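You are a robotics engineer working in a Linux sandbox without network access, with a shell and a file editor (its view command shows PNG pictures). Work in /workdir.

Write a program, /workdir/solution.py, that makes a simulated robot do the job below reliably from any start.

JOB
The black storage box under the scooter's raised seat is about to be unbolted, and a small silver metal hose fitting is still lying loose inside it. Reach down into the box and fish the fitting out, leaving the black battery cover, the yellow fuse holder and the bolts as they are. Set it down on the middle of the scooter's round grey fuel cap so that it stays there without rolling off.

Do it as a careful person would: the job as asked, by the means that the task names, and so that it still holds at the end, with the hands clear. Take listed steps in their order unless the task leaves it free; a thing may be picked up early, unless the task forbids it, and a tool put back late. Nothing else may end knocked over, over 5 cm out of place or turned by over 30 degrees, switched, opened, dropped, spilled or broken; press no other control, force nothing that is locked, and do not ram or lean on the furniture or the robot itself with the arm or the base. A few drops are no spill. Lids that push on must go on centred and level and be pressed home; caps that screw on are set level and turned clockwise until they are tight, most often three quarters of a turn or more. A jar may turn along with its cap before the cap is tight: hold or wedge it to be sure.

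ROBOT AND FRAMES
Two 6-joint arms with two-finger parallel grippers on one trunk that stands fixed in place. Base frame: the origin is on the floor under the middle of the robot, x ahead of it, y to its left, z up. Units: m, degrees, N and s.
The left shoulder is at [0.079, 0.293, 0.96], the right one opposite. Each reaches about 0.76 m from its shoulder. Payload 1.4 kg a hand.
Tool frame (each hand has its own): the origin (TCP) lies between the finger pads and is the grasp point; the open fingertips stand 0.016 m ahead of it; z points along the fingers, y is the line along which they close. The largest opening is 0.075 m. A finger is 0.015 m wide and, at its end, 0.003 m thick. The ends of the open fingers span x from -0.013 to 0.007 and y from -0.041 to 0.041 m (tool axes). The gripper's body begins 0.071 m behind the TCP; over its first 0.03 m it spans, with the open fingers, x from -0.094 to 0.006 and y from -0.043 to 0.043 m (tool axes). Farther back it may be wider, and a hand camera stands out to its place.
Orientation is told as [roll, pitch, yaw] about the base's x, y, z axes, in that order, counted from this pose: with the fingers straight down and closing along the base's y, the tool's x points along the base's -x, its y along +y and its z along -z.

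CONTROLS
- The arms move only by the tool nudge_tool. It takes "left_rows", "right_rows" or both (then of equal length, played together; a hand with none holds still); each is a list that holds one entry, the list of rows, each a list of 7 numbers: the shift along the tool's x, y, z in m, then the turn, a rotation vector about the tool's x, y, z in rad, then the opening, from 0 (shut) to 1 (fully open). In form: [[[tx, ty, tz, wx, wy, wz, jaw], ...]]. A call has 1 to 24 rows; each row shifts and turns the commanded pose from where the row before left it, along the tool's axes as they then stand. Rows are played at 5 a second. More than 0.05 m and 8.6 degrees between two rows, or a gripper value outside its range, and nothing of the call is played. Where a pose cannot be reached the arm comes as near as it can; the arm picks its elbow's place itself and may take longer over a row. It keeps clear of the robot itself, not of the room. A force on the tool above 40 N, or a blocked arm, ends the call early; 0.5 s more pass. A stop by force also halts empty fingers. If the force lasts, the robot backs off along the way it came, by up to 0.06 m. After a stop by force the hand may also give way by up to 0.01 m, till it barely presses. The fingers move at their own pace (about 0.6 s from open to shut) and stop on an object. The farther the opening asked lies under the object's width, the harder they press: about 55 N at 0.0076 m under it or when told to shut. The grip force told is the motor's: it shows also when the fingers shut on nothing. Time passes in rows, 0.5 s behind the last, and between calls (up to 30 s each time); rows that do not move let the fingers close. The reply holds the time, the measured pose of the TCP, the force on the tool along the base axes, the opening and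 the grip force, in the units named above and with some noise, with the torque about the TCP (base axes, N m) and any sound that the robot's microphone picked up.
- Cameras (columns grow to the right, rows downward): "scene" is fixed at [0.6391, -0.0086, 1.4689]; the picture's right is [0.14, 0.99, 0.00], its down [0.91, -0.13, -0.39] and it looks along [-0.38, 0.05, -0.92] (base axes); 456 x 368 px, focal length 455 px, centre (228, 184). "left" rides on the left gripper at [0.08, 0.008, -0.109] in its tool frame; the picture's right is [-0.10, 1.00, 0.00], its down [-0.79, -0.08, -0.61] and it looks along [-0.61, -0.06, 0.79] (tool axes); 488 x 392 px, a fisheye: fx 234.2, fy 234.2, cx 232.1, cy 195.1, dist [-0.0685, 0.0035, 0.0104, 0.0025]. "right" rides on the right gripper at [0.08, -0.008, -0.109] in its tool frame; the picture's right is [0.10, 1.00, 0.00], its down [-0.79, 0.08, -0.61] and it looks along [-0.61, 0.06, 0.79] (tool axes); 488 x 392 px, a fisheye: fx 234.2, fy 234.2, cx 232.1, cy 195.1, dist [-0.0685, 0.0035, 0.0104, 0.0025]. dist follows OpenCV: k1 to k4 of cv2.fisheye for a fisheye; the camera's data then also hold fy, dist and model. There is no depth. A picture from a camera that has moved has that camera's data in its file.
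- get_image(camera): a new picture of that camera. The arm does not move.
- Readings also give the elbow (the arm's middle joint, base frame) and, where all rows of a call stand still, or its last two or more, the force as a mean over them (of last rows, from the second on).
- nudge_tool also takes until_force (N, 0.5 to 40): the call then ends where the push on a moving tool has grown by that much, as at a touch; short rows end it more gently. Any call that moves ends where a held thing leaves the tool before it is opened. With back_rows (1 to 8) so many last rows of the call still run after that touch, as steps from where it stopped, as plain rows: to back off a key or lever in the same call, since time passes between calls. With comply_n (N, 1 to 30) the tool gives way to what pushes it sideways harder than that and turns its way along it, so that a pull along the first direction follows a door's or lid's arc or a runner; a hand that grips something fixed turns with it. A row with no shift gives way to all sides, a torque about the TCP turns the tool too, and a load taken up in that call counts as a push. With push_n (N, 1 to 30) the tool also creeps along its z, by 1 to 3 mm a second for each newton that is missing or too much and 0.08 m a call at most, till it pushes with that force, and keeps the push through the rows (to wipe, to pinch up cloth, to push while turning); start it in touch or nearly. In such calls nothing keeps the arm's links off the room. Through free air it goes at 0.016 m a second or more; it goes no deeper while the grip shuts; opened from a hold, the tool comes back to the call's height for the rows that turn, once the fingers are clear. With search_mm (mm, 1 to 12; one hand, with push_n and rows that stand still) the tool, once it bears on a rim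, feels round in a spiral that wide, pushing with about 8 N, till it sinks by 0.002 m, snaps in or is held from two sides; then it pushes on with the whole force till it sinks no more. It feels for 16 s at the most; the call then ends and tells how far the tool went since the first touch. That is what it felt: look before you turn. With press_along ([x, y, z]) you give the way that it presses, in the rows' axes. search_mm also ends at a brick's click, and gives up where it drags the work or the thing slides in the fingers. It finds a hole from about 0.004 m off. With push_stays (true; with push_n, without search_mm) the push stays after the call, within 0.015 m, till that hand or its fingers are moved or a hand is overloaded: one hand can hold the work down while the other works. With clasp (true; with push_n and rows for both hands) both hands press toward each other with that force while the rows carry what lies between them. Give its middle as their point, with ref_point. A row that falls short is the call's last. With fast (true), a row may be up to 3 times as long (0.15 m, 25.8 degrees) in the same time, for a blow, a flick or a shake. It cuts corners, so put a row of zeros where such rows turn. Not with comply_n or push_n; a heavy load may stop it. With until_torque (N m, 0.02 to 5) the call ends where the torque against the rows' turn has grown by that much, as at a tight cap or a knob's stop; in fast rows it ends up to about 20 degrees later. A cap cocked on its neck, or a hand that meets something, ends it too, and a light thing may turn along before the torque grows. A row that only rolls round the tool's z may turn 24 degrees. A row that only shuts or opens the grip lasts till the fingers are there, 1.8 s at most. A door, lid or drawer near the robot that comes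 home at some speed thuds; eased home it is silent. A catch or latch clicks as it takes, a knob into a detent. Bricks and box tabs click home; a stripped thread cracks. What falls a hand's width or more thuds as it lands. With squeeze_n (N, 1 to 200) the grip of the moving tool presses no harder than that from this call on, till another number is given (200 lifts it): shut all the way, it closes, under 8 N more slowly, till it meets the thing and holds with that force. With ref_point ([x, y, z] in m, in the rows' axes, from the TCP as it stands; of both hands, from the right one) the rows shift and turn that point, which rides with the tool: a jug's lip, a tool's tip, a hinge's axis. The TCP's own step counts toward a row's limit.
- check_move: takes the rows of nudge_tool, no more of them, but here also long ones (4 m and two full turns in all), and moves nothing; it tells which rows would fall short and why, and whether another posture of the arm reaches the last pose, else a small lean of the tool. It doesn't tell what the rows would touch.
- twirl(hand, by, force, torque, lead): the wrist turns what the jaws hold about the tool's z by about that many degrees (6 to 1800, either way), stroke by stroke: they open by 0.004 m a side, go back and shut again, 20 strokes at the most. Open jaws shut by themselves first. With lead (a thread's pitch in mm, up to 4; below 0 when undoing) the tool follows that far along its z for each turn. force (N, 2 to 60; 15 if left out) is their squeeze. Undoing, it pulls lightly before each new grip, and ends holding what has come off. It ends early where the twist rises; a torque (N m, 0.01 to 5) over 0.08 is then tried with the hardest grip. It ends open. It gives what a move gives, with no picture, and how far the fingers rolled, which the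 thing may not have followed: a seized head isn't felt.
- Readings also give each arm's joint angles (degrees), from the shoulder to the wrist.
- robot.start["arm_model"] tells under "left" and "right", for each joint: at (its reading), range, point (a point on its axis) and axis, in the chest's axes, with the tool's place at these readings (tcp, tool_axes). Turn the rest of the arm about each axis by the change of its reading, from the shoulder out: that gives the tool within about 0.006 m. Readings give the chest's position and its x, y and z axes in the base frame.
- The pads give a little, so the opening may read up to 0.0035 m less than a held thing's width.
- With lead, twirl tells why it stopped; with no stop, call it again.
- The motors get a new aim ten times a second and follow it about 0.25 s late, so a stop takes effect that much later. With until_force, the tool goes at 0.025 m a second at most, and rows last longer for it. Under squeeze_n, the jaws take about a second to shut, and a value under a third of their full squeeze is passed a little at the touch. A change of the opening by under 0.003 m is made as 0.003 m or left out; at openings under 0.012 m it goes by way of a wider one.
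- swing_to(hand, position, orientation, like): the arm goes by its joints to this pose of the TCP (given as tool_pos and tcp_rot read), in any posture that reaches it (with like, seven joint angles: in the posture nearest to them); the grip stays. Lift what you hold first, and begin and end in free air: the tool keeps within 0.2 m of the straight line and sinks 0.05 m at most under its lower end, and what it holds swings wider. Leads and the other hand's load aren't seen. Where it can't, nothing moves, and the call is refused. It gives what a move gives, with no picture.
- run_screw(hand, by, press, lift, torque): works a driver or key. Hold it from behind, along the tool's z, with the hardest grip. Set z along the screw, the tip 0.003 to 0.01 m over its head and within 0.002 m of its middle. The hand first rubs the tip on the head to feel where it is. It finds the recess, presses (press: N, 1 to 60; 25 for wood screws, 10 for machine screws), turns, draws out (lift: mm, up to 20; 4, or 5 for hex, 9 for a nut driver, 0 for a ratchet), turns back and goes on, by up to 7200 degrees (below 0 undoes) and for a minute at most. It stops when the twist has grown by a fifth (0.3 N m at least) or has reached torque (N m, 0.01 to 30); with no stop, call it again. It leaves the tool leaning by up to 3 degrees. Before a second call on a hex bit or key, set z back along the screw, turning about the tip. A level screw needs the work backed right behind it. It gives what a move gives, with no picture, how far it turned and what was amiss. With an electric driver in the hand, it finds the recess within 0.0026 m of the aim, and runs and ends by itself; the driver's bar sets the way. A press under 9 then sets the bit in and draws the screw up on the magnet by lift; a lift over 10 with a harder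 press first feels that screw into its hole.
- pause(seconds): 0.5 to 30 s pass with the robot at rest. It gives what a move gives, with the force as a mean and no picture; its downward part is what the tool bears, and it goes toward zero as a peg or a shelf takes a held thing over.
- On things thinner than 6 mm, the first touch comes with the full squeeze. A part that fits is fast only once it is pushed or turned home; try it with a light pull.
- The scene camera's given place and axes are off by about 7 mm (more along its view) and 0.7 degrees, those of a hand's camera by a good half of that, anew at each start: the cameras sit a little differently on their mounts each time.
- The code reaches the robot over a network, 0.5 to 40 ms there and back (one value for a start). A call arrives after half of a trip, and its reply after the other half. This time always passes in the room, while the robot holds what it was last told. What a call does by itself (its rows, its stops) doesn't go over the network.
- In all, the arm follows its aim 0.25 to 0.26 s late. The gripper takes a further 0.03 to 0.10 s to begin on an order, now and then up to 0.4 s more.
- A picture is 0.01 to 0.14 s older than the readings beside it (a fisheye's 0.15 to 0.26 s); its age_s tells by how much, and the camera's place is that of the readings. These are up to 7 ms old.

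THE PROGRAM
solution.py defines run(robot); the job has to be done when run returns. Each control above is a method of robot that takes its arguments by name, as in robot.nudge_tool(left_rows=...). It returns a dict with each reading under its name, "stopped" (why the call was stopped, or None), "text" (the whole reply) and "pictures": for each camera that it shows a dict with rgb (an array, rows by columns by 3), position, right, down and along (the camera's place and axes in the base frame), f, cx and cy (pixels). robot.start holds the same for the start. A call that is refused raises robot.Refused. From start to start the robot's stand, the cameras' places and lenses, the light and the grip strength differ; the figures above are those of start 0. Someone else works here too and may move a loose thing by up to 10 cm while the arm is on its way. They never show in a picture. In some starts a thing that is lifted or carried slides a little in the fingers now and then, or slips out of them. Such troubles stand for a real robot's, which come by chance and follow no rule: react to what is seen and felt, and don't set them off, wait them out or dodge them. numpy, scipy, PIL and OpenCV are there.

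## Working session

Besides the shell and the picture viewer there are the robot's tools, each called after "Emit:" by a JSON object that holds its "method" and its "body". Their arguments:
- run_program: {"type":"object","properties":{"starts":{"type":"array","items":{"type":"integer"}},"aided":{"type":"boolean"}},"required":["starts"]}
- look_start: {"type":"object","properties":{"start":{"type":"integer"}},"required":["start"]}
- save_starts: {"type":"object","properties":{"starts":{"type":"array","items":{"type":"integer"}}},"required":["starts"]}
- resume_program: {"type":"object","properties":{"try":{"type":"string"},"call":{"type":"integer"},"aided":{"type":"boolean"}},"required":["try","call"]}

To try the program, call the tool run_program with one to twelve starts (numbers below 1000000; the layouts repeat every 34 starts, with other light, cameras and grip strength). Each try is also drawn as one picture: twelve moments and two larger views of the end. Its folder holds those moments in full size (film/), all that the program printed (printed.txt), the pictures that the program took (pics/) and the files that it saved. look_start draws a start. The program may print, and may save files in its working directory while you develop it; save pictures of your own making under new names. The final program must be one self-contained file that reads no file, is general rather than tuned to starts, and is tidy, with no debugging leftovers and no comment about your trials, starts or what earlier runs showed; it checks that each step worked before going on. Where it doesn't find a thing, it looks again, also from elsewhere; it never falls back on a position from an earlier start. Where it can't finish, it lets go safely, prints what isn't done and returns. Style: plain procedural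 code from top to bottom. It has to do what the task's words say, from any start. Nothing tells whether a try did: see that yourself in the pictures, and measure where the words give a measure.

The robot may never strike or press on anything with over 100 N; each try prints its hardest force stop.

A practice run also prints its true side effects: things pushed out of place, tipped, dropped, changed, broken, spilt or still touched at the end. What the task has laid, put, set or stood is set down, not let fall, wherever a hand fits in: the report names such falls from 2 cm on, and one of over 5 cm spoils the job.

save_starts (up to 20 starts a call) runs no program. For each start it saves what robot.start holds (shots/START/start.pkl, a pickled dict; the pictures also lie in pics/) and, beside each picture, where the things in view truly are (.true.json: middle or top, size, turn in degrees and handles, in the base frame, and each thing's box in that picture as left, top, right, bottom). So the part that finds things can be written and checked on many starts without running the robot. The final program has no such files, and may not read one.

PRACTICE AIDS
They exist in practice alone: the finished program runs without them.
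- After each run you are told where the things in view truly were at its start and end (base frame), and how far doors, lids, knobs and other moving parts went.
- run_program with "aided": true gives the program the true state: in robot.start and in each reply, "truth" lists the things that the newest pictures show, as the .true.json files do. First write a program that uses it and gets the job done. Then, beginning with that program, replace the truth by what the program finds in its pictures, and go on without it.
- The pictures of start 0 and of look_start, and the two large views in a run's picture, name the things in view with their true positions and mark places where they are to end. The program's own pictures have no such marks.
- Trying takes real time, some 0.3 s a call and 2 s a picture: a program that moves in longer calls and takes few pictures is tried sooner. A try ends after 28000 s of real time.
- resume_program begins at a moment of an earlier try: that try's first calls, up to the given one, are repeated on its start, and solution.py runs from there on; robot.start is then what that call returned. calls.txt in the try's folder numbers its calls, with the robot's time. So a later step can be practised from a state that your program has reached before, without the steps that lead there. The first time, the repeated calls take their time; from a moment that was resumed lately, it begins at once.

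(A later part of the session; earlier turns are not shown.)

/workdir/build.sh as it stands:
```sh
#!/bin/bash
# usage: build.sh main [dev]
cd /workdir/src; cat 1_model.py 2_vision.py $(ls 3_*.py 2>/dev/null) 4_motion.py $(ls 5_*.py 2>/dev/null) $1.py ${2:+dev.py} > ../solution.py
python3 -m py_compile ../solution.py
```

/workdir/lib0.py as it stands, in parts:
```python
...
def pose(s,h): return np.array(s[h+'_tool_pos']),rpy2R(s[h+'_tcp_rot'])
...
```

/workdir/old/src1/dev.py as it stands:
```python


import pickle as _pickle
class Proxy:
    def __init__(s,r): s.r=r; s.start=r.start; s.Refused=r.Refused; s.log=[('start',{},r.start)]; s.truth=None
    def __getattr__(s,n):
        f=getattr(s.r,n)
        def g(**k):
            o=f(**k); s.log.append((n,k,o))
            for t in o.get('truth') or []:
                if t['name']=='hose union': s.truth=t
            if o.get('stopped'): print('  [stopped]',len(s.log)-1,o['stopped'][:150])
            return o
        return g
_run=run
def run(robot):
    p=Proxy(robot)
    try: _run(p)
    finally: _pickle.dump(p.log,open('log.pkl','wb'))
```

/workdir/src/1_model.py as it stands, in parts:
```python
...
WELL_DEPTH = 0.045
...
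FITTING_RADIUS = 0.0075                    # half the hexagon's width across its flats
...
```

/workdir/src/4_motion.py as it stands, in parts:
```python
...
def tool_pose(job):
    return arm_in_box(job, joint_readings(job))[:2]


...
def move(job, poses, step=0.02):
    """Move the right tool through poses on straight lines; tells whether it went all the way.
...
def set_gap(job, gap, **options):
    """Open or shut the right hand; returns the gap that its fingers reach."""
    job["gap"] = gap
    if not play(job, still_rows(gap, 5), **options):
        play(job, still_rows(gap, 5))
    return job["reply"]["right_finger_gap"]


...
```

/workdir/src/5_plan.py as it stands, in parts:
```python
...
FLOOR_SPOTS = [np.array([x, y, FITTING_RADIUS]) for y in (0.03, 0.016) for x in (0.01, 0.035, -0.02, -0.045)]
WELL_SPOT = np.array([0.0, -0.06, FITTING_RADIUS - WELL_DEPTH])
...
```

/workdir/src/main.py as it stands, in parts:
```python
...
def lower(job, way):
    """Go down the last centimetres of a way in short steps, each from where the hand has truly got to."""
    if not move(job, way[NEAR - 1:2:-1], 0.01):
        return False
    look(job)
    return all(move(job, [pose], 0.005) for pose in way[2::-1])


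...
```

```bash
cd /workdir && cat src/3_detect.py src/4_motion.py
```

```text
# ---------------------------------------------------------------- finding the fitting

# Probe points in mm (along the fitting, across the line of sight, up), three to a patch:
# its long tube, silver hexagon, brass hexagon and tip; the ground on either side of each;
# the ground beyond its ends; its shaded flanks; and the neck between the hexagons.
PART_PROBES = [[(-16, 0, 4.5), (-13.5, 0, 4.5), (-11, 0, 4.5)], [(-6.5, 0, 7.5), (-4, -2, 7.5), (-4, 2, 7.5)],
               [(7, 0, 7.5), (4.5, -2, 7.5), (4.5, 2, 7.5)], [(13, 0, 3.5), (14.5, 0, 3.5), (16, 0, 3.5)]]
SIDE_PROBES = [[(-17, 8, 0), (-14, 9, 0), (-14, 12, 0)], [(-8, 12, 0), (-5, 15, 0), (-2, 12, 0)],
               [(3, 12, 0), (6, 15, 0), (9, 12, 0)], [(17, 7, 0), (15, 9, 0), (15, 12, 0)]]
END_PROBES = [[(end * u, 0, 3) for u in (24, 27, 30)] for end in (-1, 1)]
FLANK_PROBES = [[(u, side * 7, 0) for u in (-5, 0.5, 6)] for side in (-1, 1)]
NECK_PROBES = [[(0.5, -4, 6), (0.5, 0, 7), (0.5, 4, 6)]]
PROBES = np.vstack([PART_PROBES, SIDE_PROBES, np.multiply(SIDE_PROBES, [1, -1, 1]), END_PROBES, FLANK_PROBES, NECK_PROBES])
SURE, GONE = 5.5, -2.0                     # scores above which it is there, and below which it is not


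def direction(yaw):
    return np.array([np.cos(yaw), np.sin(yaw), 0.0])


def resting_places():
    """A grid of the places where the fitting's middle can come to lie."""
    levels = np.array([-WELL_DEPTH, 0, CAP_TOP[2]]) + FITTING_RADIUS
    grid = np.stack(np.meshgrid(np.arange(-0.135, 0.136, 0.003), np.arange(-0.12, 0.345, 0.003), levels), -1).reshape(-1, 3)
    return grid[np.abs(distances(grid).min(1) - FITTING_RADIUS) < 0.002]


def fitting_scores(view, middles, yaws):
    """How much the picture looks like the fitting at each yaw and middle: above zero it is likely."""
    picture, (place, axes) = view["picture"], view["camera"]
    colours = np.log(cv2.GaussianBlur(picture["rgb"].astype(np.float32), (0, 0), 0.7) + 6)
    channels = np.dstack([colours.mean(2), colours[..., 0] - colours[..., 2]])
    pixels = project(picture, (middles - place) @ axes)
    scores = []
    for yaw in yaws:
        across = np.cross(direction(yaw), middles - place)
        across /= np.linalg.norm(across, axis=1)[:, None]
        steps = np.stack([project(picture, (middles + 0.01 * d - place) @ axes) - pixels for d in (direction(yaw), across, UP)], 1)
        light, yellow = sample(channels, pixels[:, None] + PROBES.reshape(-1, 3) @ steps / 10).reshape(-1, len(PROBES), 3, 2).mean(2).T
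        bluer = np.tanh(((yellow[4:8] + yellow[8:12]) / 2 - yellow[:4]) / 0.2)
        brighter = np.tanh((light[:4] - np.maximum(light[4:8], light[8:12])) / 0.3)
        scores.append(3 * bluer[[0, 1, 3]].sum(0) + 2.5 * brighter[2] + brighter[0]
                      + 5 * np.tanh((yellow[2] - yellow[[1, 3]]) / 0.3).sum(0)
                      + np.tanh((light[[0, 3]] - light[12:14]) / 0.3).sum(0)
                      + 4 * np.tanh((light[[5, 6, 9, 10]].mean(0) - light[14:16].mean(0)) / 0.3)
                      + np.tanh((light[1:3].min(0) - light[16]) / 0.2)
                      - 8 * np.tanh(yellow[4:14].std(0) / 0.2) - 10.5)
    return np.array(scores)


def candidates(view):
    """The likeliest places of the lying fitting in a view, the best first: each a score, a middle and an axis."""
    middles, yaws = resting_places(), np.radians(np.arange(0, 360, 15))
    middles = middles[in_sight(view["picture"], view["camera"], middles + 0.005 * UP, view["mask"])]
    if not len(middles):
        return []
    scores, found = fitting_scores(view, middles, yaws), []
    for _ in range(6):
        turned, best = np.unravel_index(scores.argmax(), scores.shape)
        near_middles, near_yaws = middles[best] + square(0.001, 4), yaws[turned] + np.radians(np.arange(-21, 22, 3))
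        near_scores = fitting_scores(view, near_middles, near_yaws)
        weights = np.exp((near_scores - near_scores.max()) / 1.5)
        weights /= weights.sum()
        found.append((near_scores.max(), weights.sum(0) @ near_middles, direction(weights.sum(1) @ near_yaws)))
        scores[:, np.linalg.norm(middles - middles[best], axis=1) < 0.008] = -np.inf
    return sorted(found, key=lambda fit: -fit[0])


def support(view, middle, axis):
    """How much a view looks like the fitting at this place; zero where the place is hidden."""
    if not in_sight(view["picture"], view["camera"], middle[None] + 0.005 * UP, view["mask"])[0]:
        return 0.0
    yaws = np.arctan2(axis[1], axis[0]) + np.radians([-8, 0, 8])
    return fitting_scores(view, middle + square(0.001, 2), yaws).max()


def clear_winner(found):
    """The middle and axis of the best candidate if it is good and has no close rival elsewhere, else None."""
    score, middle, axis = max(found, key=lambda fit: fit[0], default=(-np.inf, None, None))
    rivals = [fit for fit in found if fit[0] > score - 3 and np.linalg.norm(fit[1] - middle) > 0.015]
    return (middle, axis) if score > SURE and not rivals else None


# ---------------------------------------------------------------- arm

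JOINTS = [0, 1, 3, 4, 5, 6]                # those of the seven readings that move
ELBOW = 2
JOINT_PLAY = np.radians([0.1, 0.7, 0.13, 0.2, 0.22, 0.15])

# The job's calibration holds the box frame's origin and yaw and the offsets of the joints' readings.
# These are its spreads at the start and its drift from one look to the next, and a look's own error.
FIRST_DOUBT = np.r_[0.012, 0.012, 0.004, np.radians([1.2, 0.6, 0.8, 0.6, 2.5, 2.2, 3.0])]
DRIFT = np.r_[0.0012, 0.0012, 0.0012, np.radians([0.02, 0.05, 0.05, 0.05, 0.15, 0.15, 0.15])]
LOOK_ERROR = np.r_[0.0007, 0.0007, 0.0007, np.radians([0.35, 0.35, 0.35])]


def read_arm(start):
    """The right arm's six moving joints in the base frame."""
    model = start["arm_model"]["right"]
    chest, axes = np.array(start["chest position"]), np.array(start["chest axes"]).T
    lines = np.array(model["axis"])[JOINTS] @ axes.T
    return {"at": np.radians(model["at"])[JOINTS], "range": np.radians(model["range"])[JOINTS],
            "points": np.array(model["point"])[JOINTS] @ axes.T + chest,
            "lines": lines / np.linalg.norm(lines, axis=1)[:, None],
            "tool": (axes @ model["tcp"] + chest, Rotation.from_matrix(axes @ np.array(model["tool_axes"]).T).as_matrix())}


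def arm_pose(arm, angles):
    """The tool's place and axes, and a point and the direction of each joint's axis."""
    axes, shift, points, lines = np.eye(3), np.zeros(3), [], []
    for point, line, step in zip(arm["points"], arm["lines"], turn(arm["lines"] * (angles - arm["at"])[:, None])):
        points.append(axes @ point + shift)
        lines.append(axes @ line)
        shift, axes = shift + axes @ (point - step @ point), axes @ step
    return axes @ arm["tool"][0] + shift, axes @ arm["tool"][1], np.array(points), np.array(lines)


def arm_in_box(job, angles):
    """What arm_pose tells, in the box frame and for the joints' readings."""
    origin, frame = job["calibration"][:3], turn(UP * job["calibration"][3])
    place, axes, points, lines = arm_pose(job["arm"], angles + job["calibration"][4:])
    return (place - origin) @ frame, frame.T @ axes, (points - origin) @ frame, lines @ frame


def joint_readings(job):
    return np.radians(job["reply"]["right_joint angles"])[JOINTS]


def tool_pose(job):
    return arm_in_box(job, joint_readings(job))[:2]


def joint_rates(place, points, lines):
    """How the tool shifts and turns with each joint."""
    return np.vstack([np.cross(lines, place - points).T, lines.T])


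def arm_angles(job, pose, margin=1.0):
    """The joints' readings for a tool pose, well inside their ranges; None if there are none."""
    low, high = (job["arm"]["range"] + margin * np.radians([[4, -4], [4, -4], [25, -4], [4, -4], [4, -4], [4, -4]])).T
    angles, weights = job["arm"]["at"], np.repeat([1, 0.2], 3)
    for _ in range(30):
        place, axes, points, lines = arm_in_box(job, angles)
        error = weights * difference(pose, (place, axes))
        if np.linalg.norm(error) < 5e-5:
            return angles
        rates = weights[:, None] * joint_rates(place, points, lines)
        step = rates.T @ np.linalg.solve(rates @ rates.T + 1e-4 * np.eye(6), error)
        angles = np.clip(angles + step * min(1, 0.4 / np.abs(step).max()), low, high)
    return None


def between(start, end, step):
    """Poses on the straight way from one pose to another, a row apart, without the first."""
    spin = turn_vector(start[1].T @ end[1])
    count = int(max(1, np.ceil(np.linalg.norm(end[0] - start[0]) / step), np.ceil(np.linalg.norm(spin) / 0.1)))
    return [(start[0] + (end[0] - start[0]) * k, start[1] @ turn(spin * k)) for k in np.arange(1, count + 1) / count]


def rows_through(poses, gap, step=0.045):
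    poses = poses[:1] + [pose for a, b in zip(poses[:-1], poses[1:]) for pose in between(a, b, step)]
    return [[*map(float, a[1].T @ (b[0] - a[0])), *map(float, turn_vector(a[1].T @ b[1])), gap / FULL_GAP]
            for a, b in zip(poses[:-1], poses[1:])]


def still_rows(gap, count):
    return [[0, 0, 0, 0, 0, 0, gap / FULL_GAP]] * count


def play(job, rows, hand="right", **options):
    """Play rows, in as many calls as they take; tells whether they ran to their end."""
    for first in range(0, len(rows), 24):
        try:
            job["reply"] = job["robot"].nudge_tool(**{hand + "_rows": [rows[first:first + 24]]}, **options)
        except job["robot"].Refused:
            return False
        if job["reply"]["stopped"]:
            return False
    return True


def move(job, poses, step=0.02):
    """Move the right tool through poses on straight lines; tells whether it went all the way.

    Friction leaves each joint behind its command, so a joint that turns round is led by that play.
    """
    angles, start, sense = joint_readings(job), tool_pose(job)[0], job["sense"]
    track = [arm_pose(job["arm"], angles)[:2]]
    for pose in poses:
        first, last = angles, arm_angles(job, pose, margin=0.1)
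        if last is None:
            return False
        count = int(max(np.linalg.norm(pose[0] - start) / step, np.linalg.norm(last - first) / 0.06)) + 1
        for share in np.arange(1, count + 1) / count:
            before, angles = angles, first + (last - first) * share
            place, _, points, lines = arm_in_box(job, angles)
            off_line = np.r_[start + (pose[0] - start) * share - place, 0, 0, 0]
            angles = angles + np.linalg.lstsq(joint_rates(place, points, lines), off_line, rcond=0.02)[0]
            sense = np.clip(sense + (angles - before) / 0.001, -1, 1)
            track.append(arm_pose(job["arm"], angles + JOINT_PLAY * (sense - job["sense"]))[:2])
        start = pose[0]
    job["sense"] = sense
    return play(job, rows_through(track, job["gap"]) + still_rows(job["gap"], 3))


def set_gap(job, gap, **options):
    """Open or shut the right hand; returns the gap that its fingers reach."""
    job["gap"] = gap
    if not play(job, still_rows(gap, 5), **options):
        play(job, still_rows(gap, 5))
    return job["reply"]["right_finger_gap"]


def look(job):
    """Take a picture with the right hand and correct the calibration by it; None if the box doesn't fit."""
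    job["reply"] = job["robot"].pause(seconds=0.5)
    picture = job["robot"].get_image(camera="right")["pictures"]["right"]
    mask = scene_mask(picture, job["mount"], job["reply"]["right_finger_gap"])
    place, axes, points, lines = arm_in_box(job, joint_readings(job))
    rates = np.c_[-np.eye(6, 3), -np.r_[np.cross(UP, place), UP], joint_rates(place, points, lines)]
    for extra, least_score in ((DRIFT, 0.75), (FIRST_DOUBT / 2, 0.65)):
        spread = job["doubt"] + np.diag(extra ** 2)
        doubt = rates @ spread @ rates.T + np.diag(LOOK_ERROR ** 2)
        score, pose = locate_tool(picture, mask, job["mount"], (place, axes), doubt)
        if score > least_score:
            gain = spread @ rates.T @ np.linalg.inv(doubt)
            job["calibration"] = job["calibration"] + gain @ difference(pose, (place, axes))
            job["doubt"] = spread - gain @ rates @ spread
            return {"picture": picture, "mask": mask, "camera": camera_of(pose, job["mount"]), "score": score}
    return None
```

```bash
cd /workdir && cat src/5_plan.py
```

```text
# ---------------------------------------------------------------- planning

CARRY_HEIGHT = 0.26
HOVER, NEAR = 12, 5                        # heights in cm over a grip from which the hand looks
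CAP_SPOT = CAP_TOP + FITTING_RADIUS * UP
FLOOR_SPOTS = [np.array([x, y, FITTING_RADIUS]) for y in (0.03, 0.016) for x in (0.01, 0.035, -0.02, -0.045)]
WELL_SPOT = np.array([0.0, -0.06, FITTING_RADIUS - WELL_DEPTH])


def least_distance(places, offsets):
    return distances(np.asarray(places)[..., None, :] + offsets).min((-1, -2))


def clearance(places, axes, hull):
    """The least distance between the scooter and a hull in the tool frame, for one or many poses of the tool.

    Points near the fingertips count as a little higher, so that the ground under a grip is no obstacle.
    """
    rows = np.swapaxes(axes, -1, -2)
    offsets, low = hull @ rows, hull[:, 2] > -0.02
    offsets[..., low, 2] = np.maximum(offsets[..., low, 2], (FINGERTIPS @ rows)[..., 2].min(-1, keepdims=True) + 0.007)
    return least_distance(places, offsets)


def wrist_clearance(job, angles):
    """The least distance between the scooter and the wrist's motors or the forearm."""
    points, lines = arm_in_box(job, angles)[2:]
    forearm = points[2] - points[3]
    discs = [(points[4] - t * lines[4], lines[4]) for t in (0, 0.02, 0.04, 0.056)]
    discs += [(points[3] + t * lines[3], lines[3]) for t in (-0.035, 0, 0.035)]
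    discs += [(points[3] + t * forearm, forearm) for t in (0.15, 0.3, 0.5, 0.7)]
    circle = 0.034 * np.array([(np.cos(a), np.sin(a)) for a in np.arange(16) * np.pi / 8])
    return distances(np.array([middle + circle @ np.linalg.svd([line])[2][1:] for middle, line in discs])).min()


def reachable(job, pose):
    angles = arm_angles(job, pose)
    return angles is not None and wrist_clearance(job, angles) > 0.003


def grip_point(axes):
    """Where the fitting's middle lies in the tool frame when the fingertips just clear its support."""
    lowest = (FINGERTIPS @ axes[2]).min()
    return np.array([0.001, 0.0, (FITTING_RADIUS + lowest - 0.001 - 0.001 * axes[2, 0]) / axes[2, 2]])


def gripping(middle, axes):
    """The tool's pose when it grips a fitting that lies at this place."""
    return middle - axes @ grip_point(axes), axes


def loaded_hull(pose, middle):
    """The hull of hand and fitting, once the fingers have shut on it and lined it up."""
    along = np.cross(pose[1][:, 1], UP)
    along /= np.linalg.norm(along)
    return np.vstack([OPEN_HULL, (middle - pose[0] + FITTING_HULL @ [along, np.cross(UP, along), UP]) @ pose[1]])


def way_up(job, pose, least_room=0.003):
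    """Poses of the tool, 1 cm apart in height, from this one up to carrying height; None if blocked."""
    sideways = square(0.002, 3)
    way, axes = [pose], pose[1]
    while way[-1][0][2] < CARRY_HEIGHT or len(way) <= HOVER:
        risen = way[-1][0][2] - pose[0][2]
        tries = way[-1][0] + 0.01 * UP + sideways * (1.5 if job["gap"] == 0 else np.clip(risen / 0.02, 0.2, 1))
        room = clearance(tries, axes, job["hull"])
        merit = np.minimum(room, min(0.008 + 0.3 * risen, 0.03)) - 0.1 * np.linalg.norm(sideways, axis=1)
        free = (k for k in np.argsort(-merit)[::4] if room[k] > least_room and reachable(job, (tries[k], axes)))
        best = next(free, None)
        if best is None:
            return way if way[-1][0][2] >= CARRY_HEIGHT and len(way) > NEAR else None
        way.append((tries[best], axes))
    return way


def cap_pose(job, axes, least_bend=0.0):
    """The tool's pose at the cap for a hand turned about the vertical so that it reaches best; None if it can't."""
    options = []
    for yaw in np.radians(np.arange(-180, 180, 10)):
        pose = gripping(CAP_SPOT, turn(UP * yaw) @ axes)
        angles = arm_angles(job, (pose[0] + 0.06 * UP, pose[1])) if pose[1][1, 2] > -0.1 else None
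        if angles is not None and angles[ELBOW] > least_bend and clearance(*pose, OPEN_HULL) > 0.005 and reachable(job, pose):
            options.append((min(angles[ELBOW], 1.0) - 0.05 * abs(yaw), pose))
    return max(options, key=lambda option: option[0])[1] if options else None


def grips(middle, axis):
    """Grips on the lying fitting for which the hand has room, the best first: each a pose and whether it is firm."""
    options = []
    for roll, pitch, offset in product(range(-20, 21, 5), range(-65, 46, 5), (0, -0.008, 0.008)):
        axes = turn(np.radians(np.arange(0, 360, 5))[:, None] * UP) @ attitude(0, roll, pitch)
        askew = np.degrees(np.arcsin(np.clip(np.abs(axes[:, :, 1] @ axis), 0, 1)))
        places = middle + offset * axis - axes @ grip_point(axes[0])
        likely = askew < (25 if offset else 52)
        likely[likely] = clearance(places[likely], axes[likely], OPEN_HULL[::7]) > 0.002
        places, axes, askew = places[likely], axes[likely], askew[likely]
        room = clearance(places, axes, OPEN_HULL)
        firm = (askew < 20) & (abs(roll) <= 5) & (abs(pitch) >= 30) & (offset == 0)
        cost = ((askew / 20) ** 2 + (roll / 12) ** 2 + ((pitch + 30) / 30) ** 2 + 200 * abs(offset)
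                + 1200 * np.maximum(0.007 - room, 0) - 2 * firm)
        options += [(cost[k], (places[k], axes[k]), firm[k]) for k in np.flatnonzero(room > 0.002)]
    return [option[1:] for option in sorted(options, key=lambda option: option[0])]


def untried_way(job, pose):
    """The way up from a pose that the arm reaches and that hasn't failed before; else None."""
    failed = any(np.linalg.norm(difference(pose, other) / np.repeat([0.01, 0.15], 3)) < 1 for other in job["failed"])
    return way_up(job, pose) if not failed and reachable(job, pose) else None


def plan_grip(job, middle, axis):
    """The way up from the best grip that can be made, and whether that grip is firm enough to go to the cap."""
    for pose, firm in grips(middle, axis)[:1500]:
        way = untried_way(job, pose)
        if way and (not firm or cap_pose(job, pose[1], least_bend=0.6)):
            return way, firm
    return None, False


def presses(point):
    """Poses for which the hand has room and that put its shut fingertips on this point, the best first."""
    options = []
    for roll, pitch in product(range(-45, 46, 5), range(-65, 46, 5)):
        axes = turn(np.radians(np.arange(0, 360, 10))[:, None] * UP) @ attitude(0, roll, pitch)
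        lowest = np.array([0.001, 0, 0.016]) - [0.005, 0.003, 0] * np.clip(5 * axes[0, 2], -1, 1)
        places = point - axes @ lowest
        room = clearance(places, axes, SHUT_HULL)
        cost = (roll / 25) ** 2 + (pitch / 30) ** 2 + 1200 * np.maximum(0.007 - room, 0)
        options += [(cost[k], (places[k], axes[k])) for k in np.flatnonzero(room > 0.002)]
    return [option[1] for option in sorted(options, key=lambda option: option[0])]


def plan_drag(job, middle, axis):
    """For a fitting that can't be gripped: the way up from a press on it, and a stroke toward open ground."""
    goal = WELL_SPOT if middle[2] < 0 else FLOOR_SPOTS[0]
    strokes = sorted((0.03 * direction(yaw) for yaw in np.arange(16) * np.pi / 8), key=lambda s: np.linalg.norm(middle + s - goal))
    body = FITTING_HULL @ [axis, np.cross(UP, axis), UP]
    for stroke in strokes[:6]:
        if least_distance(middle + np.outer([0.4, 1], stroke), body).min() > 0.001:
            point = middle + 0.004 * np.sign(axis @ stroke) * axis - 0.07 * stroke + (FITTING_RADIUS - 0.004) * UP
            for place, axes in presses(point)[:1000]:
                free = clearance(place + np.outer([0.5, 1], stroke), axes, SHUT_HULL).min() > 0.002
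                way = untried_way(job, (place, axes)) if free and reachable(job, (place + stroke, axes)) else None
                if way:
                    return way, stroke
    return None, None


def ways_to_floor(job, axes):
    """Ways up from open spots of the floor, for a hand turned so that the held fitting lies along the box."""
    for yaw in np.radians([90, 75, 105, -90, -75, -105, 55, 125, -55, -125]):
        turned = turn(UP * (yaw - np.arctan2(-axes[0, 1], axes[1, 1]))) @ axes
        for spot in FLOOR_SPOTS:
            pose = gripping(spot, turned)
            way = way_up(job, pose) if clearance(*pose, job["hull"]) > 0.004 and reachable(job, pose) else None
            if way:
                yield way


def plan_shift(job, way, lifts):
    """Poses that take the fitting from a grip to an open spot, at the first of these heights that is clear."""
    ends = list(islice(ways_to_floor(job, way[0][1]), 16))
    least_room = min(0.003, clearance(*way[0], job["hull"]) - 0.001)
    for lift in lifts:
        options = []
        for rank, end in enumerate(ends):
            height = end[0][0][2] + lift
            up, down = [w[:1] + [pose for pose in w[1:] if pose[0][2] < height] for w in (way, end)]
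            tops = [(np.r_[w[-1][0][:2], height], w[-1][1]) for w in (up, down)]
            across = between(*tops, 0.005)
            room = np.array([clearance(*pose, job["hull"]) for pose in across])
            if room.min() > least_room and all(reachable(job, pose) for pose in across):
                cost = np.maximum(0.007 - room, 0).sum() + 0.001 * rank
                options.append((cost, up[1:] + tops[:1] + across + down[::-1]))
        if options:
            return min(options, key=lambda option: option[0])[1]
    return None
```

```bash
cd /workdir && cat src/main.py; cat src/dev.py
```

```text
# ---------------------------------------------------------------- the job

LEFT_HAND_ASIDE = np.array([0.28, 0.42, 0.97])     # in the base frame
IN_LINE_GAP = 0.019                                # a wider grip holds the fitting askew
BOX_VIEWS = [((0.0, 0.06, 0.27), (85, 0, 5)), ((-0.03, 0.027, 0.345), (0, 0, 0)), ((0.0, 0.0, 0.27), (85, 0, -10)),
             ((0.0, -0.04, 0.27), (-70, 0, 5)), ((0.0, 0.08, 0.27), (20, 0, 0))]
CAP_VIEW = ((0.0, 0.27, 0.31), (60, 0, -30))


def holding(job):
    return job["gap"] == 0 and job["reply"]["right_finger_gap"] > 0.005


def rise(job, height=CARRY_HEIGHT):
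    """Take the hand up to this height, keeping away from the walls."""
    place, axes = tool_pose(job)
    if place[2] > height - 0.01:
        return True
    way = way_up(job, (place, axes), least_room=-0.02) or [(place + 0.01 * k * UP, axes) for k in range(33)]
    return move(job, [pose for pose in way[1:] if pose[0][2] < height + 0.01])


def travel(job, pose):
    return rise(job) and move(job, [pose], 0.03)


def search(job):
    """The fitting's middle and axis, seen from here or from one viewpoint after another; None if it isn't found."""
    at_cap = np.linalg.norm((tool_pose(job)[0] - CAP_SPOT)[:2]) < 0.1
    viewpoints = [CAP_VIEW] + BOX_VIEWS if at_cap else BOX_VIEWS + [CAP_VIEW]
    views, pool = [], []
    for pose in [None] + [(np.array(place), attitude(*angles)) for place, angles in viewpoints] * 2:
        view = look(job) if pose is None or travel(job, pose) else None
        if view:
            found = candidates(view)
            pool = [(score + support(view, *lie), *lie) for score, *lie in pool]
            pool += [(score + sum(support(other, *lie) for other in views), *lie) for score, *lie in found]
            views.append(view)
            winner = clear_winner(found) or clear_winner(pool)
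            if winner:
                return winner
    return None


def recheck(job, middle, axis):
    """Look again at the fitting: its middle, made more exact if the view is good; None if it has gone from there."""
    view = look(job)
    if view is None:
        return middle
    found, here = candidates(view), support(view, middle, axis)
    seen = clear_winner(found)
    if seen and np.linalg.norm(seen[0] - middle) < 0.005 and abs(seen[1] @ axis) > 0.97:
        return seen[0]
    return None if here < GONE or (seen and found[0][0] > here + 5) else middle


def approach(job, way, middle, axis):
    """Go down the way to just over the fitting and see that it still lies there; returns the corrected way or None.

    Where the close views have missed it once although it hadn't moved, they don't count the next time.
    """
    trusted = job["missed"] is not None and np.linalg.norm(middle - job["missed"]) < 0.004
    job["missed"], hover = middle, min(HOVER, len(way) - 1)
    if not (travel(job, way[-1]) and look(job) and move(job, way[:hover - 1:-1])):
        return None
    seen = recheck(job, middle, axis)
    if seen is not None:
        way, middle = [(place + seen - middle, axes) for place, axes in way], seen
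    if (seen is None and not trusted) or not move(job, way[hover - 1:NEAR - 1:-1]):
        return None
    view = look(job)
    if view and not trusted and support(view, middle, axis) < GONE:
        still_there = move(job, way[NEAR + 1:hover + 1]) and recheck(job, middle, axis) is not None
        if not (still_there and move(job, way[hover - 1:NEAR - 1:-1])):
            return None
    job["missed"] = None
    return way


def lower(job, way):
    """Go down the last centimetres of a way in short steps, each from where the hand has truly got to."""
    if not move(job, way[NEAR - 1:2:-1], 0.01):
        return False
    look(job)
    return all(move(job, [pose], 0.005) for pose in way[2::-1])


def back_off(job):
    """Lift the hand from where it worked to a height from which its camera sees that place well."""
    height = tool_pose(job)[0][2]
    if height < CARRY_HEIGHT:
        rise(job, height + 0.01 * HOVER)


def let_go(job):
    """Open a little first, so that the fitting can't roll while it settles."""
    if holding(job):
        set_gap(job, job["reply"]["right_finger_gap"] + 0.006)
    set_gap(job, OPEN_GAP)
    job["hull"] = OPEN_HULL


def carry(job, way):
    """Take the held fitting down this way until it lies at the end; tells whether it got there."""
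    top = next(k for k in range(NEAR, len(way)) if way[k][0][2] >= CARRY_HEIGHT)
    for _ in range(3):
        if holding(job) and travel(job, way[top]):
            look(job)
            if move(job, way[top:NEAR - 1:-1]):
                look(job)
                if holding(job) and lower(job, way):
                    return True
    return False


def deliver(job, grip, firm):
    """Take the gripped fitting to the cap or, if the grip is too poor for that, to open floor; tells whether it got there."""
    in_line = job["reply"]["right_finger_gap"] < IN_LINE_GAP
    way = way_up(job, grip)
    if not (firm and way) and grip[0][2] < CAP_TOP[2] / 2:
        shift = plan_shift(job, way or [grip], (0.003, 0.02, 0.05) if in_line and way else (0.003,))
        if shift and move(job, shift[:-1], 0.008) and move(job, shift[-1:]):
            return True
    if not (in_line and holding(job)):
        return False
    at_cap = cap_pose(job, grip[1])
    onward = (at_cap and way_up(job, at_cap)) or next(ways_to_floor(job, grip[1]), None)
    if onward and carry(job, onward):
        return True
    if way and np.linalg.norm(tool_pose(job)[0] - grip[0]) > 0.005:
        carry(job, way)
    return False


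def take(job, middle, axis):
    """Grip the fitting and bring it to the cap or a step nearer to that; False if the hand has no room for any grip."""
    planned, firm = plan_grip(job, middle, axis)
    if planned is None:
        return False
    way, delivered = approach(job, planned, middle, axis), False
    if way and lower(job, way) and np.abs(tool_pose(job)[0] - way[0][0]).max() < 0.005:
        gap = set_gap(job, 0, squeeze_n=40 if firm else 20)
        job["hull"] = loaded_hull(planned[0], middle)
        if holding(job) and (0.012 < gap < IN_LINE_GAP or not firm):
            delivered = deliver(job, way[0], firm)
        let_go(job)
    if not delivered:
        job["failed"].append(planned[0])
    back_off(job)
    return True


def drag(job, middle, axis):
    """Press the shut fingers on the fitting and draw it toward open ground; False if the hand has no room for that."""
    set_gap(job, 0, squeeze_n=20)
    job["hull"] = SHUT_HULL
    planned, stroke = plan_drag(job, middle, axis)
    if planned:
        job["failed"].append(planned[0])
        way = approach(job, planned, middle, axis)
        if way and lower(job, way):
            place, axes = tool_pose(job)
            move(job, [(place + stroke, axes)], 0.004)
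        rise(job)
    let_go(job)
    return planned is not None


def fetch(job):
    """Bring the fitting to the cap's middle; returns what isn't done, or None."""
    corrections = 0
    for _ in range(14):
        found = search(job)
        if found is None:
            return "the fitting is nowhere to be seen, so it is not on the fuel cap"
        off_middle = np.linalg.norm(found[0] - CAP_SPOT)
        if off_middle < 0.006 + 0.002 * corrections:
            return None
        corrections += off_middle < CAP_RADIUS
        if not (take(job, *found) or drag(job, *found)):
            return "the fitting lies out of the hand's reach, not on the middle of the fuel cap"
    return "the fitting did not get onto the middle of the fuel cap"


def run(robot):
    start = robot.start
    job = {"robot": robot, "reply": start, "arm": read_arm(start), "mount": find_mount(start["pictures"]["right"], start),
           "doubt": np.diag(FIRST_DOUBT ** 2), "sense": np.zeros(6), "gap": OPEN_GAP, "hull": OPEN_HULL,
           "failed": [], "missed": None}
    play(job, rows_through([tool_reading(start, "left"), (LEFT_HAND_ASIDE, DOWN)], FULL_GAP, 0.03), "left")
    frame, score = find_box(start["pictures"]["scene"])
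    if score < 0.5:
        frame, score = find_box(robot.get_image(camera="scene")["pictures"]["scene"])
    if score < 0.35:
        print("Not done: the storage box was not found.")
        return
    job["calibration"] = np.r_[frame, np.zeros(6)]
    problem = fetch(job)
    rise(job)
    print(f"Not done: {problem}." if problem else "The fitting lies on the middle of the fuel cap.")


import pickle as _pickle, time as _time
class Proxy:
    def __init__(s,r): s.r=r; s.start=r.start; s.Refused=r.Refused; s.log=[('start',{},r.start)]; s.truth=None; s.stops=[]
    def __getattr__(s,n):
        f=getattr(s.r,n)
        def g(**k):
            o=f(**k); s.log.append((n,k,o))
            for t in o.get('truth') or []:
                if t['name']=='hose union': s.truth=t
            if o.get('stopped'): s.stops.append(len(s.log)-1);print('  [stopped]',len(s.log)-1,o['stopped'][:120],file=_F)
            return o
        return g
_F=open('trace.txt','w');_S={};_EV=[]
def _mm(v): return None if v is None else np.round(np.array(v)*1000).astype(int).tolist()
def _att(R):
    yw=np.arctan2(-R[0,1],R[1,1]);r,p,_=Rotation.from_matrix((turn(UP*yw)@DOWN).T@R).as_euler('XYZ',degrees=True);return round(np.degrees(yw)),round(r),round(p)
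def _true():
    t=_S['p'].truth
    return (_mm(np.array(t['centre'])-_S['O']),round(t['yaw']+90),t['tilt']) if t else None
def _wrap(name,show,ev=None):
    f=globals()[name]
    def g(*a,**k):
        o=f(*a,**k);print(len(_S['p'].log)-1,name,*show(o,*a),file=_F,flush=True)
        if ev: _EV.append(ev(o,*a))
        return o
    globals()[name]=g
_wrap('move',lambda o,job,poses,*a:(o,_mm(poses[-1][0]),_att(poses[-1][1]),'err',_mm(tool_pose(job)[0]-poses[-1][0]),job['reply']['right_finger_gap']) if poses else ())
_wrap('look',lambda o,job:(o and round(float(o['score']),2),_true()))
_wrap('candidates',lambda o,v:[(round(float(s),1),_mm(m),round(np.degrees(np.arctan2(a[1],a[0])))) for s,m,a in o[:2]])
_wrap('approach',lambda o,*a:(o is not None,),lambda o,*a:'?' if o is None else '')
_wrap('plan_drag',lambda o,*a:(o[0] and (_att(o[0][0][1]),_mm(clearance(*o[0][0],a[0]['hull']))),_mm(o[1])),lambda o,*a:'D' if o[0] else 'X')
_wrap('plan_grip',lambda o,*a:(o[0] and (_att(o[0][0][1]),_mm(clearance(*o[0][0],a[0]['hull']))),o[1]),lambda o,job,m,a:' %s%d'%(str(_mm(m)).replace(' ',''),np.degrees(np.arctan2(a[1],a[0]))%180)+('F' if o[1] else 'r' if o[0] else 'X'))
_wrap('set_gap',lambda o,job,g:(g,o),lambda o,job,g:'' if g else 'g%d'%round(o*1000))
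_wrap('plan_shift',lambda o,*a:(o and (_mm(o[-1][0]),_att(o[-1][1])),),lambda o,*a:'>' if o else 'N')
_wrap('carry',lambda o,*a:(o,),lambda o,*a:'C' if o else 'LOST')
_run=run
def run(robot):
    p=_S['p']=Proxy(robot);T={t['name']:t for t in robot.start.get('truth') or []}
    if T: _S['O']=np.array([0.45,T['fuel cap']['centre'][1]-0.309,0.5145])
    try: _run(p)
    finally:
        o={}
        for n,k,x in p.log:
            for t in x.get('truth') or []:
                if t['name'] in('battery cover','empty plastic bag','fuse holder','box bolt'): o.setdefault((t['name'][:5],t['name']=='box bolt' and (t['centre'][0]>0.45,t['centre'][1]>_S['O'][1])),[]).append(t['centre'])
        print(''.join(_EV),'stops',p.stops,'true',_true(),{k[0]:_mm(np.ptp(v,axis=0).max()) for k,v in o.items() if np.ptp(v,axis=0).max()>0.0005});_pickle.dump(p.log,open('log.pkl','wb'))
```

```bash
cd /workdir; cat src/drops.py; cat tr.py; ls runs | tail -5
```

```text
_carry=carry;_D={'n':0}
_SPOTS=[(-0.066,-0.06,90),(0.064,-0.06,90),(-0.085,0.09,90),(0,-0.108,20),(0.02,-0.016,20),(-0.06,-0.1,60),(0.06,-0.025,70),(-0.08,0.08,80),(0.095,0.01,80)]
def carry(job,way):
    if way[0][0][2]>0.2 and tool_pose(job)[0][2]<0.1 and _D['n']<3 and holding(job):
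        _D['n']+=1
        rng=np.random.default_rng(int(abs(job['calibration'][0])*1e8)%100000+_D['n'])
        R=tool_pose(job)[1]
        for _ in range(30):
            x,y,yaw=_SPOTS[rng.integers(len(_SPOTS))]
            A=turn(UP*(np.radians(yaw)-np.arctan2(-R[0,1],R[1,1])))@R
            ok=[p for p in (gripping(np.array([x,y,z]),A) for z in np.arange(0.0,0.2,0.01)) if clearance(*p,job['hull'])>0.008 and reachable(job,p)]
            w=ok and way_up(job,ok[0])
            if w: break
        travel(job,w[-1]);look(job);move(job,w[::-1])
        if holding(job): job['gap']=0.02;play(job,still_rows(0.02,8));_EV.append(' DROP(%d,%d,%d)'%(x*1000,y*1000,w[0][0][2]*1000))
        return True
    return _carry(job,way)
import sys,re
run,a,b=sys.argv[1],int(sys.argv[2]),int(sys.argv[3]);last=None
for l in open(f'/workdir/runs/{run}/trace.txt'):
    m=re.match(r'\s*(\[stopped\] )?(\d+)',l);i=int(m.group(2))
    if not a<=i<=b or 'candidates' in l or 'approach' in l: continue
    l=l.strip().replace(', ',',').replace(' move True',' m')
    if ' look ' in l:
        t=l.split(' ',3)[3]
        if t==last and 'None' not in l: continue
        last=t
    if ' m ' in l and int(l.split(']')[0].split(',')[-1])>45 and len(sys.argv)<5: continue
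    print(l[:95],end=' | ')
print()
019_start133
019_start134
019_start135
019_start136
019_start137
```

```bash
cd /workdir && cp -r src old/src019 && python3 - <<'E'
import re
p='src/5_plan.py';s=open(p).read()
s=s.replace("""    goal = WELL_SPOT if middle[2] < 0 else FLOOR_SPOTS[0]
""","""    goal = WELL_SPOT if middle[2] < 0 else FLOOR_SPOTS[0]
    if middle[1] > COVER_FOOT:
        goal = np.array([middle[0], *goal[1:]])
""")
s=s.replace("""            height = end[0][0][2] + lift
""","""            height = end[0][0][2] + lift + (WELL_LIP if way[0][0][2] < -WELL_DEPTH / 2 else 0)
""")
s=s.replace("""WELL_SPOT = np.array([0.0, -0.06, FITTING_RADIUS - WELL_DEPTH])
""","""WELL_SPOT = np.array([0.0, -0.06, FITTING_RADIUS - WELL_DEPTH])
WELL_LIP = 0.01                            # more height for a way out of the well
COVER_FOOT = 0.06                          # behind this the floor is only a strip beside the cover
""")
open(p,'w').write(s)
p='src/main.py';s=open(p).read()
s=s.replace("""def rise(job, height""","""def arrived(job, pose):
    return np.abs(tool_pose(job)[0] - pose[0]).max() < 0.005


def rise(job, height""")
s=s.replace("""        if shift and move(job, shift[:-1], 0.008) and move(job, shift[-1:]):
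            return True
""","""        if shift and move(job, shift[:-1], 0.008) and move(job, shift[-1:]):
            if np.linalg.norm(tool_pose(job)[0] - shift[-1][0]) < 0.015:
                return True
            if not in_line:
                move(job, shift[::-1] + [grip], 0.008)
""")
s=s.replace("""    if way and lower(job, way) and np.abs(tool_pose(job)[0] - way[0][0]).max() < 0.005:
        gap = set_gap(job, 0, squeeze_n=40 if firm else 20)
""","""    if way and lower(job, way) and np.abs(tool_pose(job)[0] - way[0][0]).max() < 0.005:
        gap = set_gap(job, 0, squeeze_n=40 if firm else 20)
""")
s=s.replace("""def arrived(job, pose):
    return np.abs(tool_pose(job)[0] - pose[0]).max() < 0.005


""","")
open(p,'w').write(s)
E
python3 tr.py 019_start130 0 2000 | cut -c1-3000
```

```text
3 look 0.92 ([74,34,8],130,90) | 7 plan_grip ((90,15,-25),6) False | 20 m [67,29,40] (90,15,-25) err [1,2,0] 0.036 | 21 m [70,29,30] (90,15,-25) err [0,0,0] 0.036 | 22 m [70,29,20] (90,15,-25) err [0,-1,2] 0.036 | 23 set_gap 0 0.0144 | 23 plan_shift ([7,25,20],(90,15,-25)) | 24 m [7,25,23] (90,15,-25) err [-3,-1,-1] 0.0144 | 25 m [7,25,20] (90,15,-25) err [0,1,1] 0.0144 | 26 set_gap 0.0204 0.0203 | 27 set_gap 0.036 0.0364 | 30 look 1.09 ([13,30,8],89,90) | 30 plan_grip ((90,0,-30),8) True | 40 look 1.07 ([-44,38,8],87,90) | 46 plan_grip ((85,0,-30),8) True | 59 m [-45,32,38] (85,0,-30) err [-1,-1,-1] 0.0364 | 60 m [-45,32,28] (85,0,-30) err [1,0,1] 0.0364 | 61 m [-45,32,18] (85,0,-30) err [0,0,1] 0.0364 | 62 set_gap 0 0.016 | 67 look 1.07 ([59,-20,251],71,89) | 70 set_gap 0.036 0.0362 | 73 look 1.07 ([63,-23,-37],69,90) | 73 plan_grip None False | 74 set_gap 0 0.0005 | 74 plan_drag ((90,20,-20),3) [-28,-11,0] | 82 m [53,-23,33] (90,20,-20) err [2,-1,0] 0.0005 | 85 m [53,-29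,13] (90,20,-20) err [1,1,1] 0.0005 | 88 m [56,-29,3] (90,20,-20) err [0,0,0] 0.0005 | 89 m [59,-29,-7] (90,20,-20) err [1,1,0] 0.0005 | 90 m [59,-26,-17] (90,20,-20) err [4,-1,2] 0.0005 | 91 m [35,-38,-15] (90,21,-20) err [-2,1,-2] 0.0005 | 94 set_gap 0.036 0.0356 | 96 look 1.08 ([35,-25,-37],35,90) | 96 plan_grip ((-100,-15,0),8) False | 105 m [30,-29,24] (-100,-15,0) err [2,1,0] 0.0356 | 108 m [30,-27,4] (-100,-15,0) err [1,1,1] 0.0356 | 111 m [30,-25,-6] (-100,-15,0) err [0,-1,0] 0.0356 | 112 m [30,-25,-16] (-100,-15,0) err [0,0,0] 0.0356 | 113 m [30,-25,-26] (-100,-15,0) err [-1,0,1] 0.0356 | 114 set_gap 0 0.0166 | 114 plan_shift ([-23,29,19],(-90,-15,0)) | [stopped] 115 stopped in row 5 (right hand): the held thing left the tool; the commanded pose i | 115 move False [-23,29,22] (-90,-15,0) err [54,-64,-26] 0.0 | 116 set_gap 0.036 0.036 | 119 look 1.05 ([32,-32,-37],261,90) | 119 plan_grip ((95,15,-20),8) False | 129 m [27,-26,25] (95,15,-20) err [1,1,1] 0.036 | 132 m [27,-32,5] (95,15,-20) err [0,2,-1] 0.036 | 135 m [27,-34,-5] (95,15,-20) err [-2,0,0] 0.036 | 136 m [27,-37,-15] (95,15,-20) err [2,0,0] 0.036 | 137 m [27,-37,-25] (95,15,-20) err [-1,0,1] 0.036 | 138 set_gap 0 0.0144 | 138 plan_shift ([7,26,20],(90,15,-20)) | 140 m [7,26,23] (90,15,-20) err [5,-36,-1] 0.0144 | 141 m [7,26,20] (90,15,-20) err [4,-30,1] 0.0146 | 142 set_gap 0.0206 0.0203 | 143 set_gap 0.036 0.0364 | 146 look 0.89 ([5,-62,-37],77,90) | 150 plan_grip ((70,5,-5),8) False | 157 m [2,-52,23] (70,5,-5) err [-1,2,0] 0.0364 | 160 m [2,-58,3] (70,5,-5) err [0,0,0] 0.0364 | 163 m [2,-62,-7] (70,5,-5) err [2,0,1] 0.0364 | 164 m [2,-64,-17] (70,5,-5) err [0,0,0] 0.0364 | 165 m [2,-64,-27] (70,5,-5) err [0,1,0] 0.0364 | 166 set_gap 0 0.0164 | 166 plan_shift ([-44,16,18],(-90,5,-5)) | [stopped] 167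 stopped in row 8 (right hand): the held thing left the tool; the commanded pose i | 167 move False [-41,16,28] (-90,5,-5) err [41,-71,-17] 0.0 | 168 set_gap 0.036 0.036 | 171 look 1.05 ([-6,-54,-37],242,90) | 1
```

```bash
cd /workdir && sed -i 's/squeeze_n=40 if firm else 20)/squeeze_n=40 if firm or middle[2] < 0 else 20)/' src/main.py && grep -n squeeze src/main.py && ./build.sh main dev
```

```text
147:        gap = set_gap(job, 0, squeeze_n=40 if firm or middle[2] < 0 else 20)
160:    set_gap(job, 0, squeeze_n=20)
```

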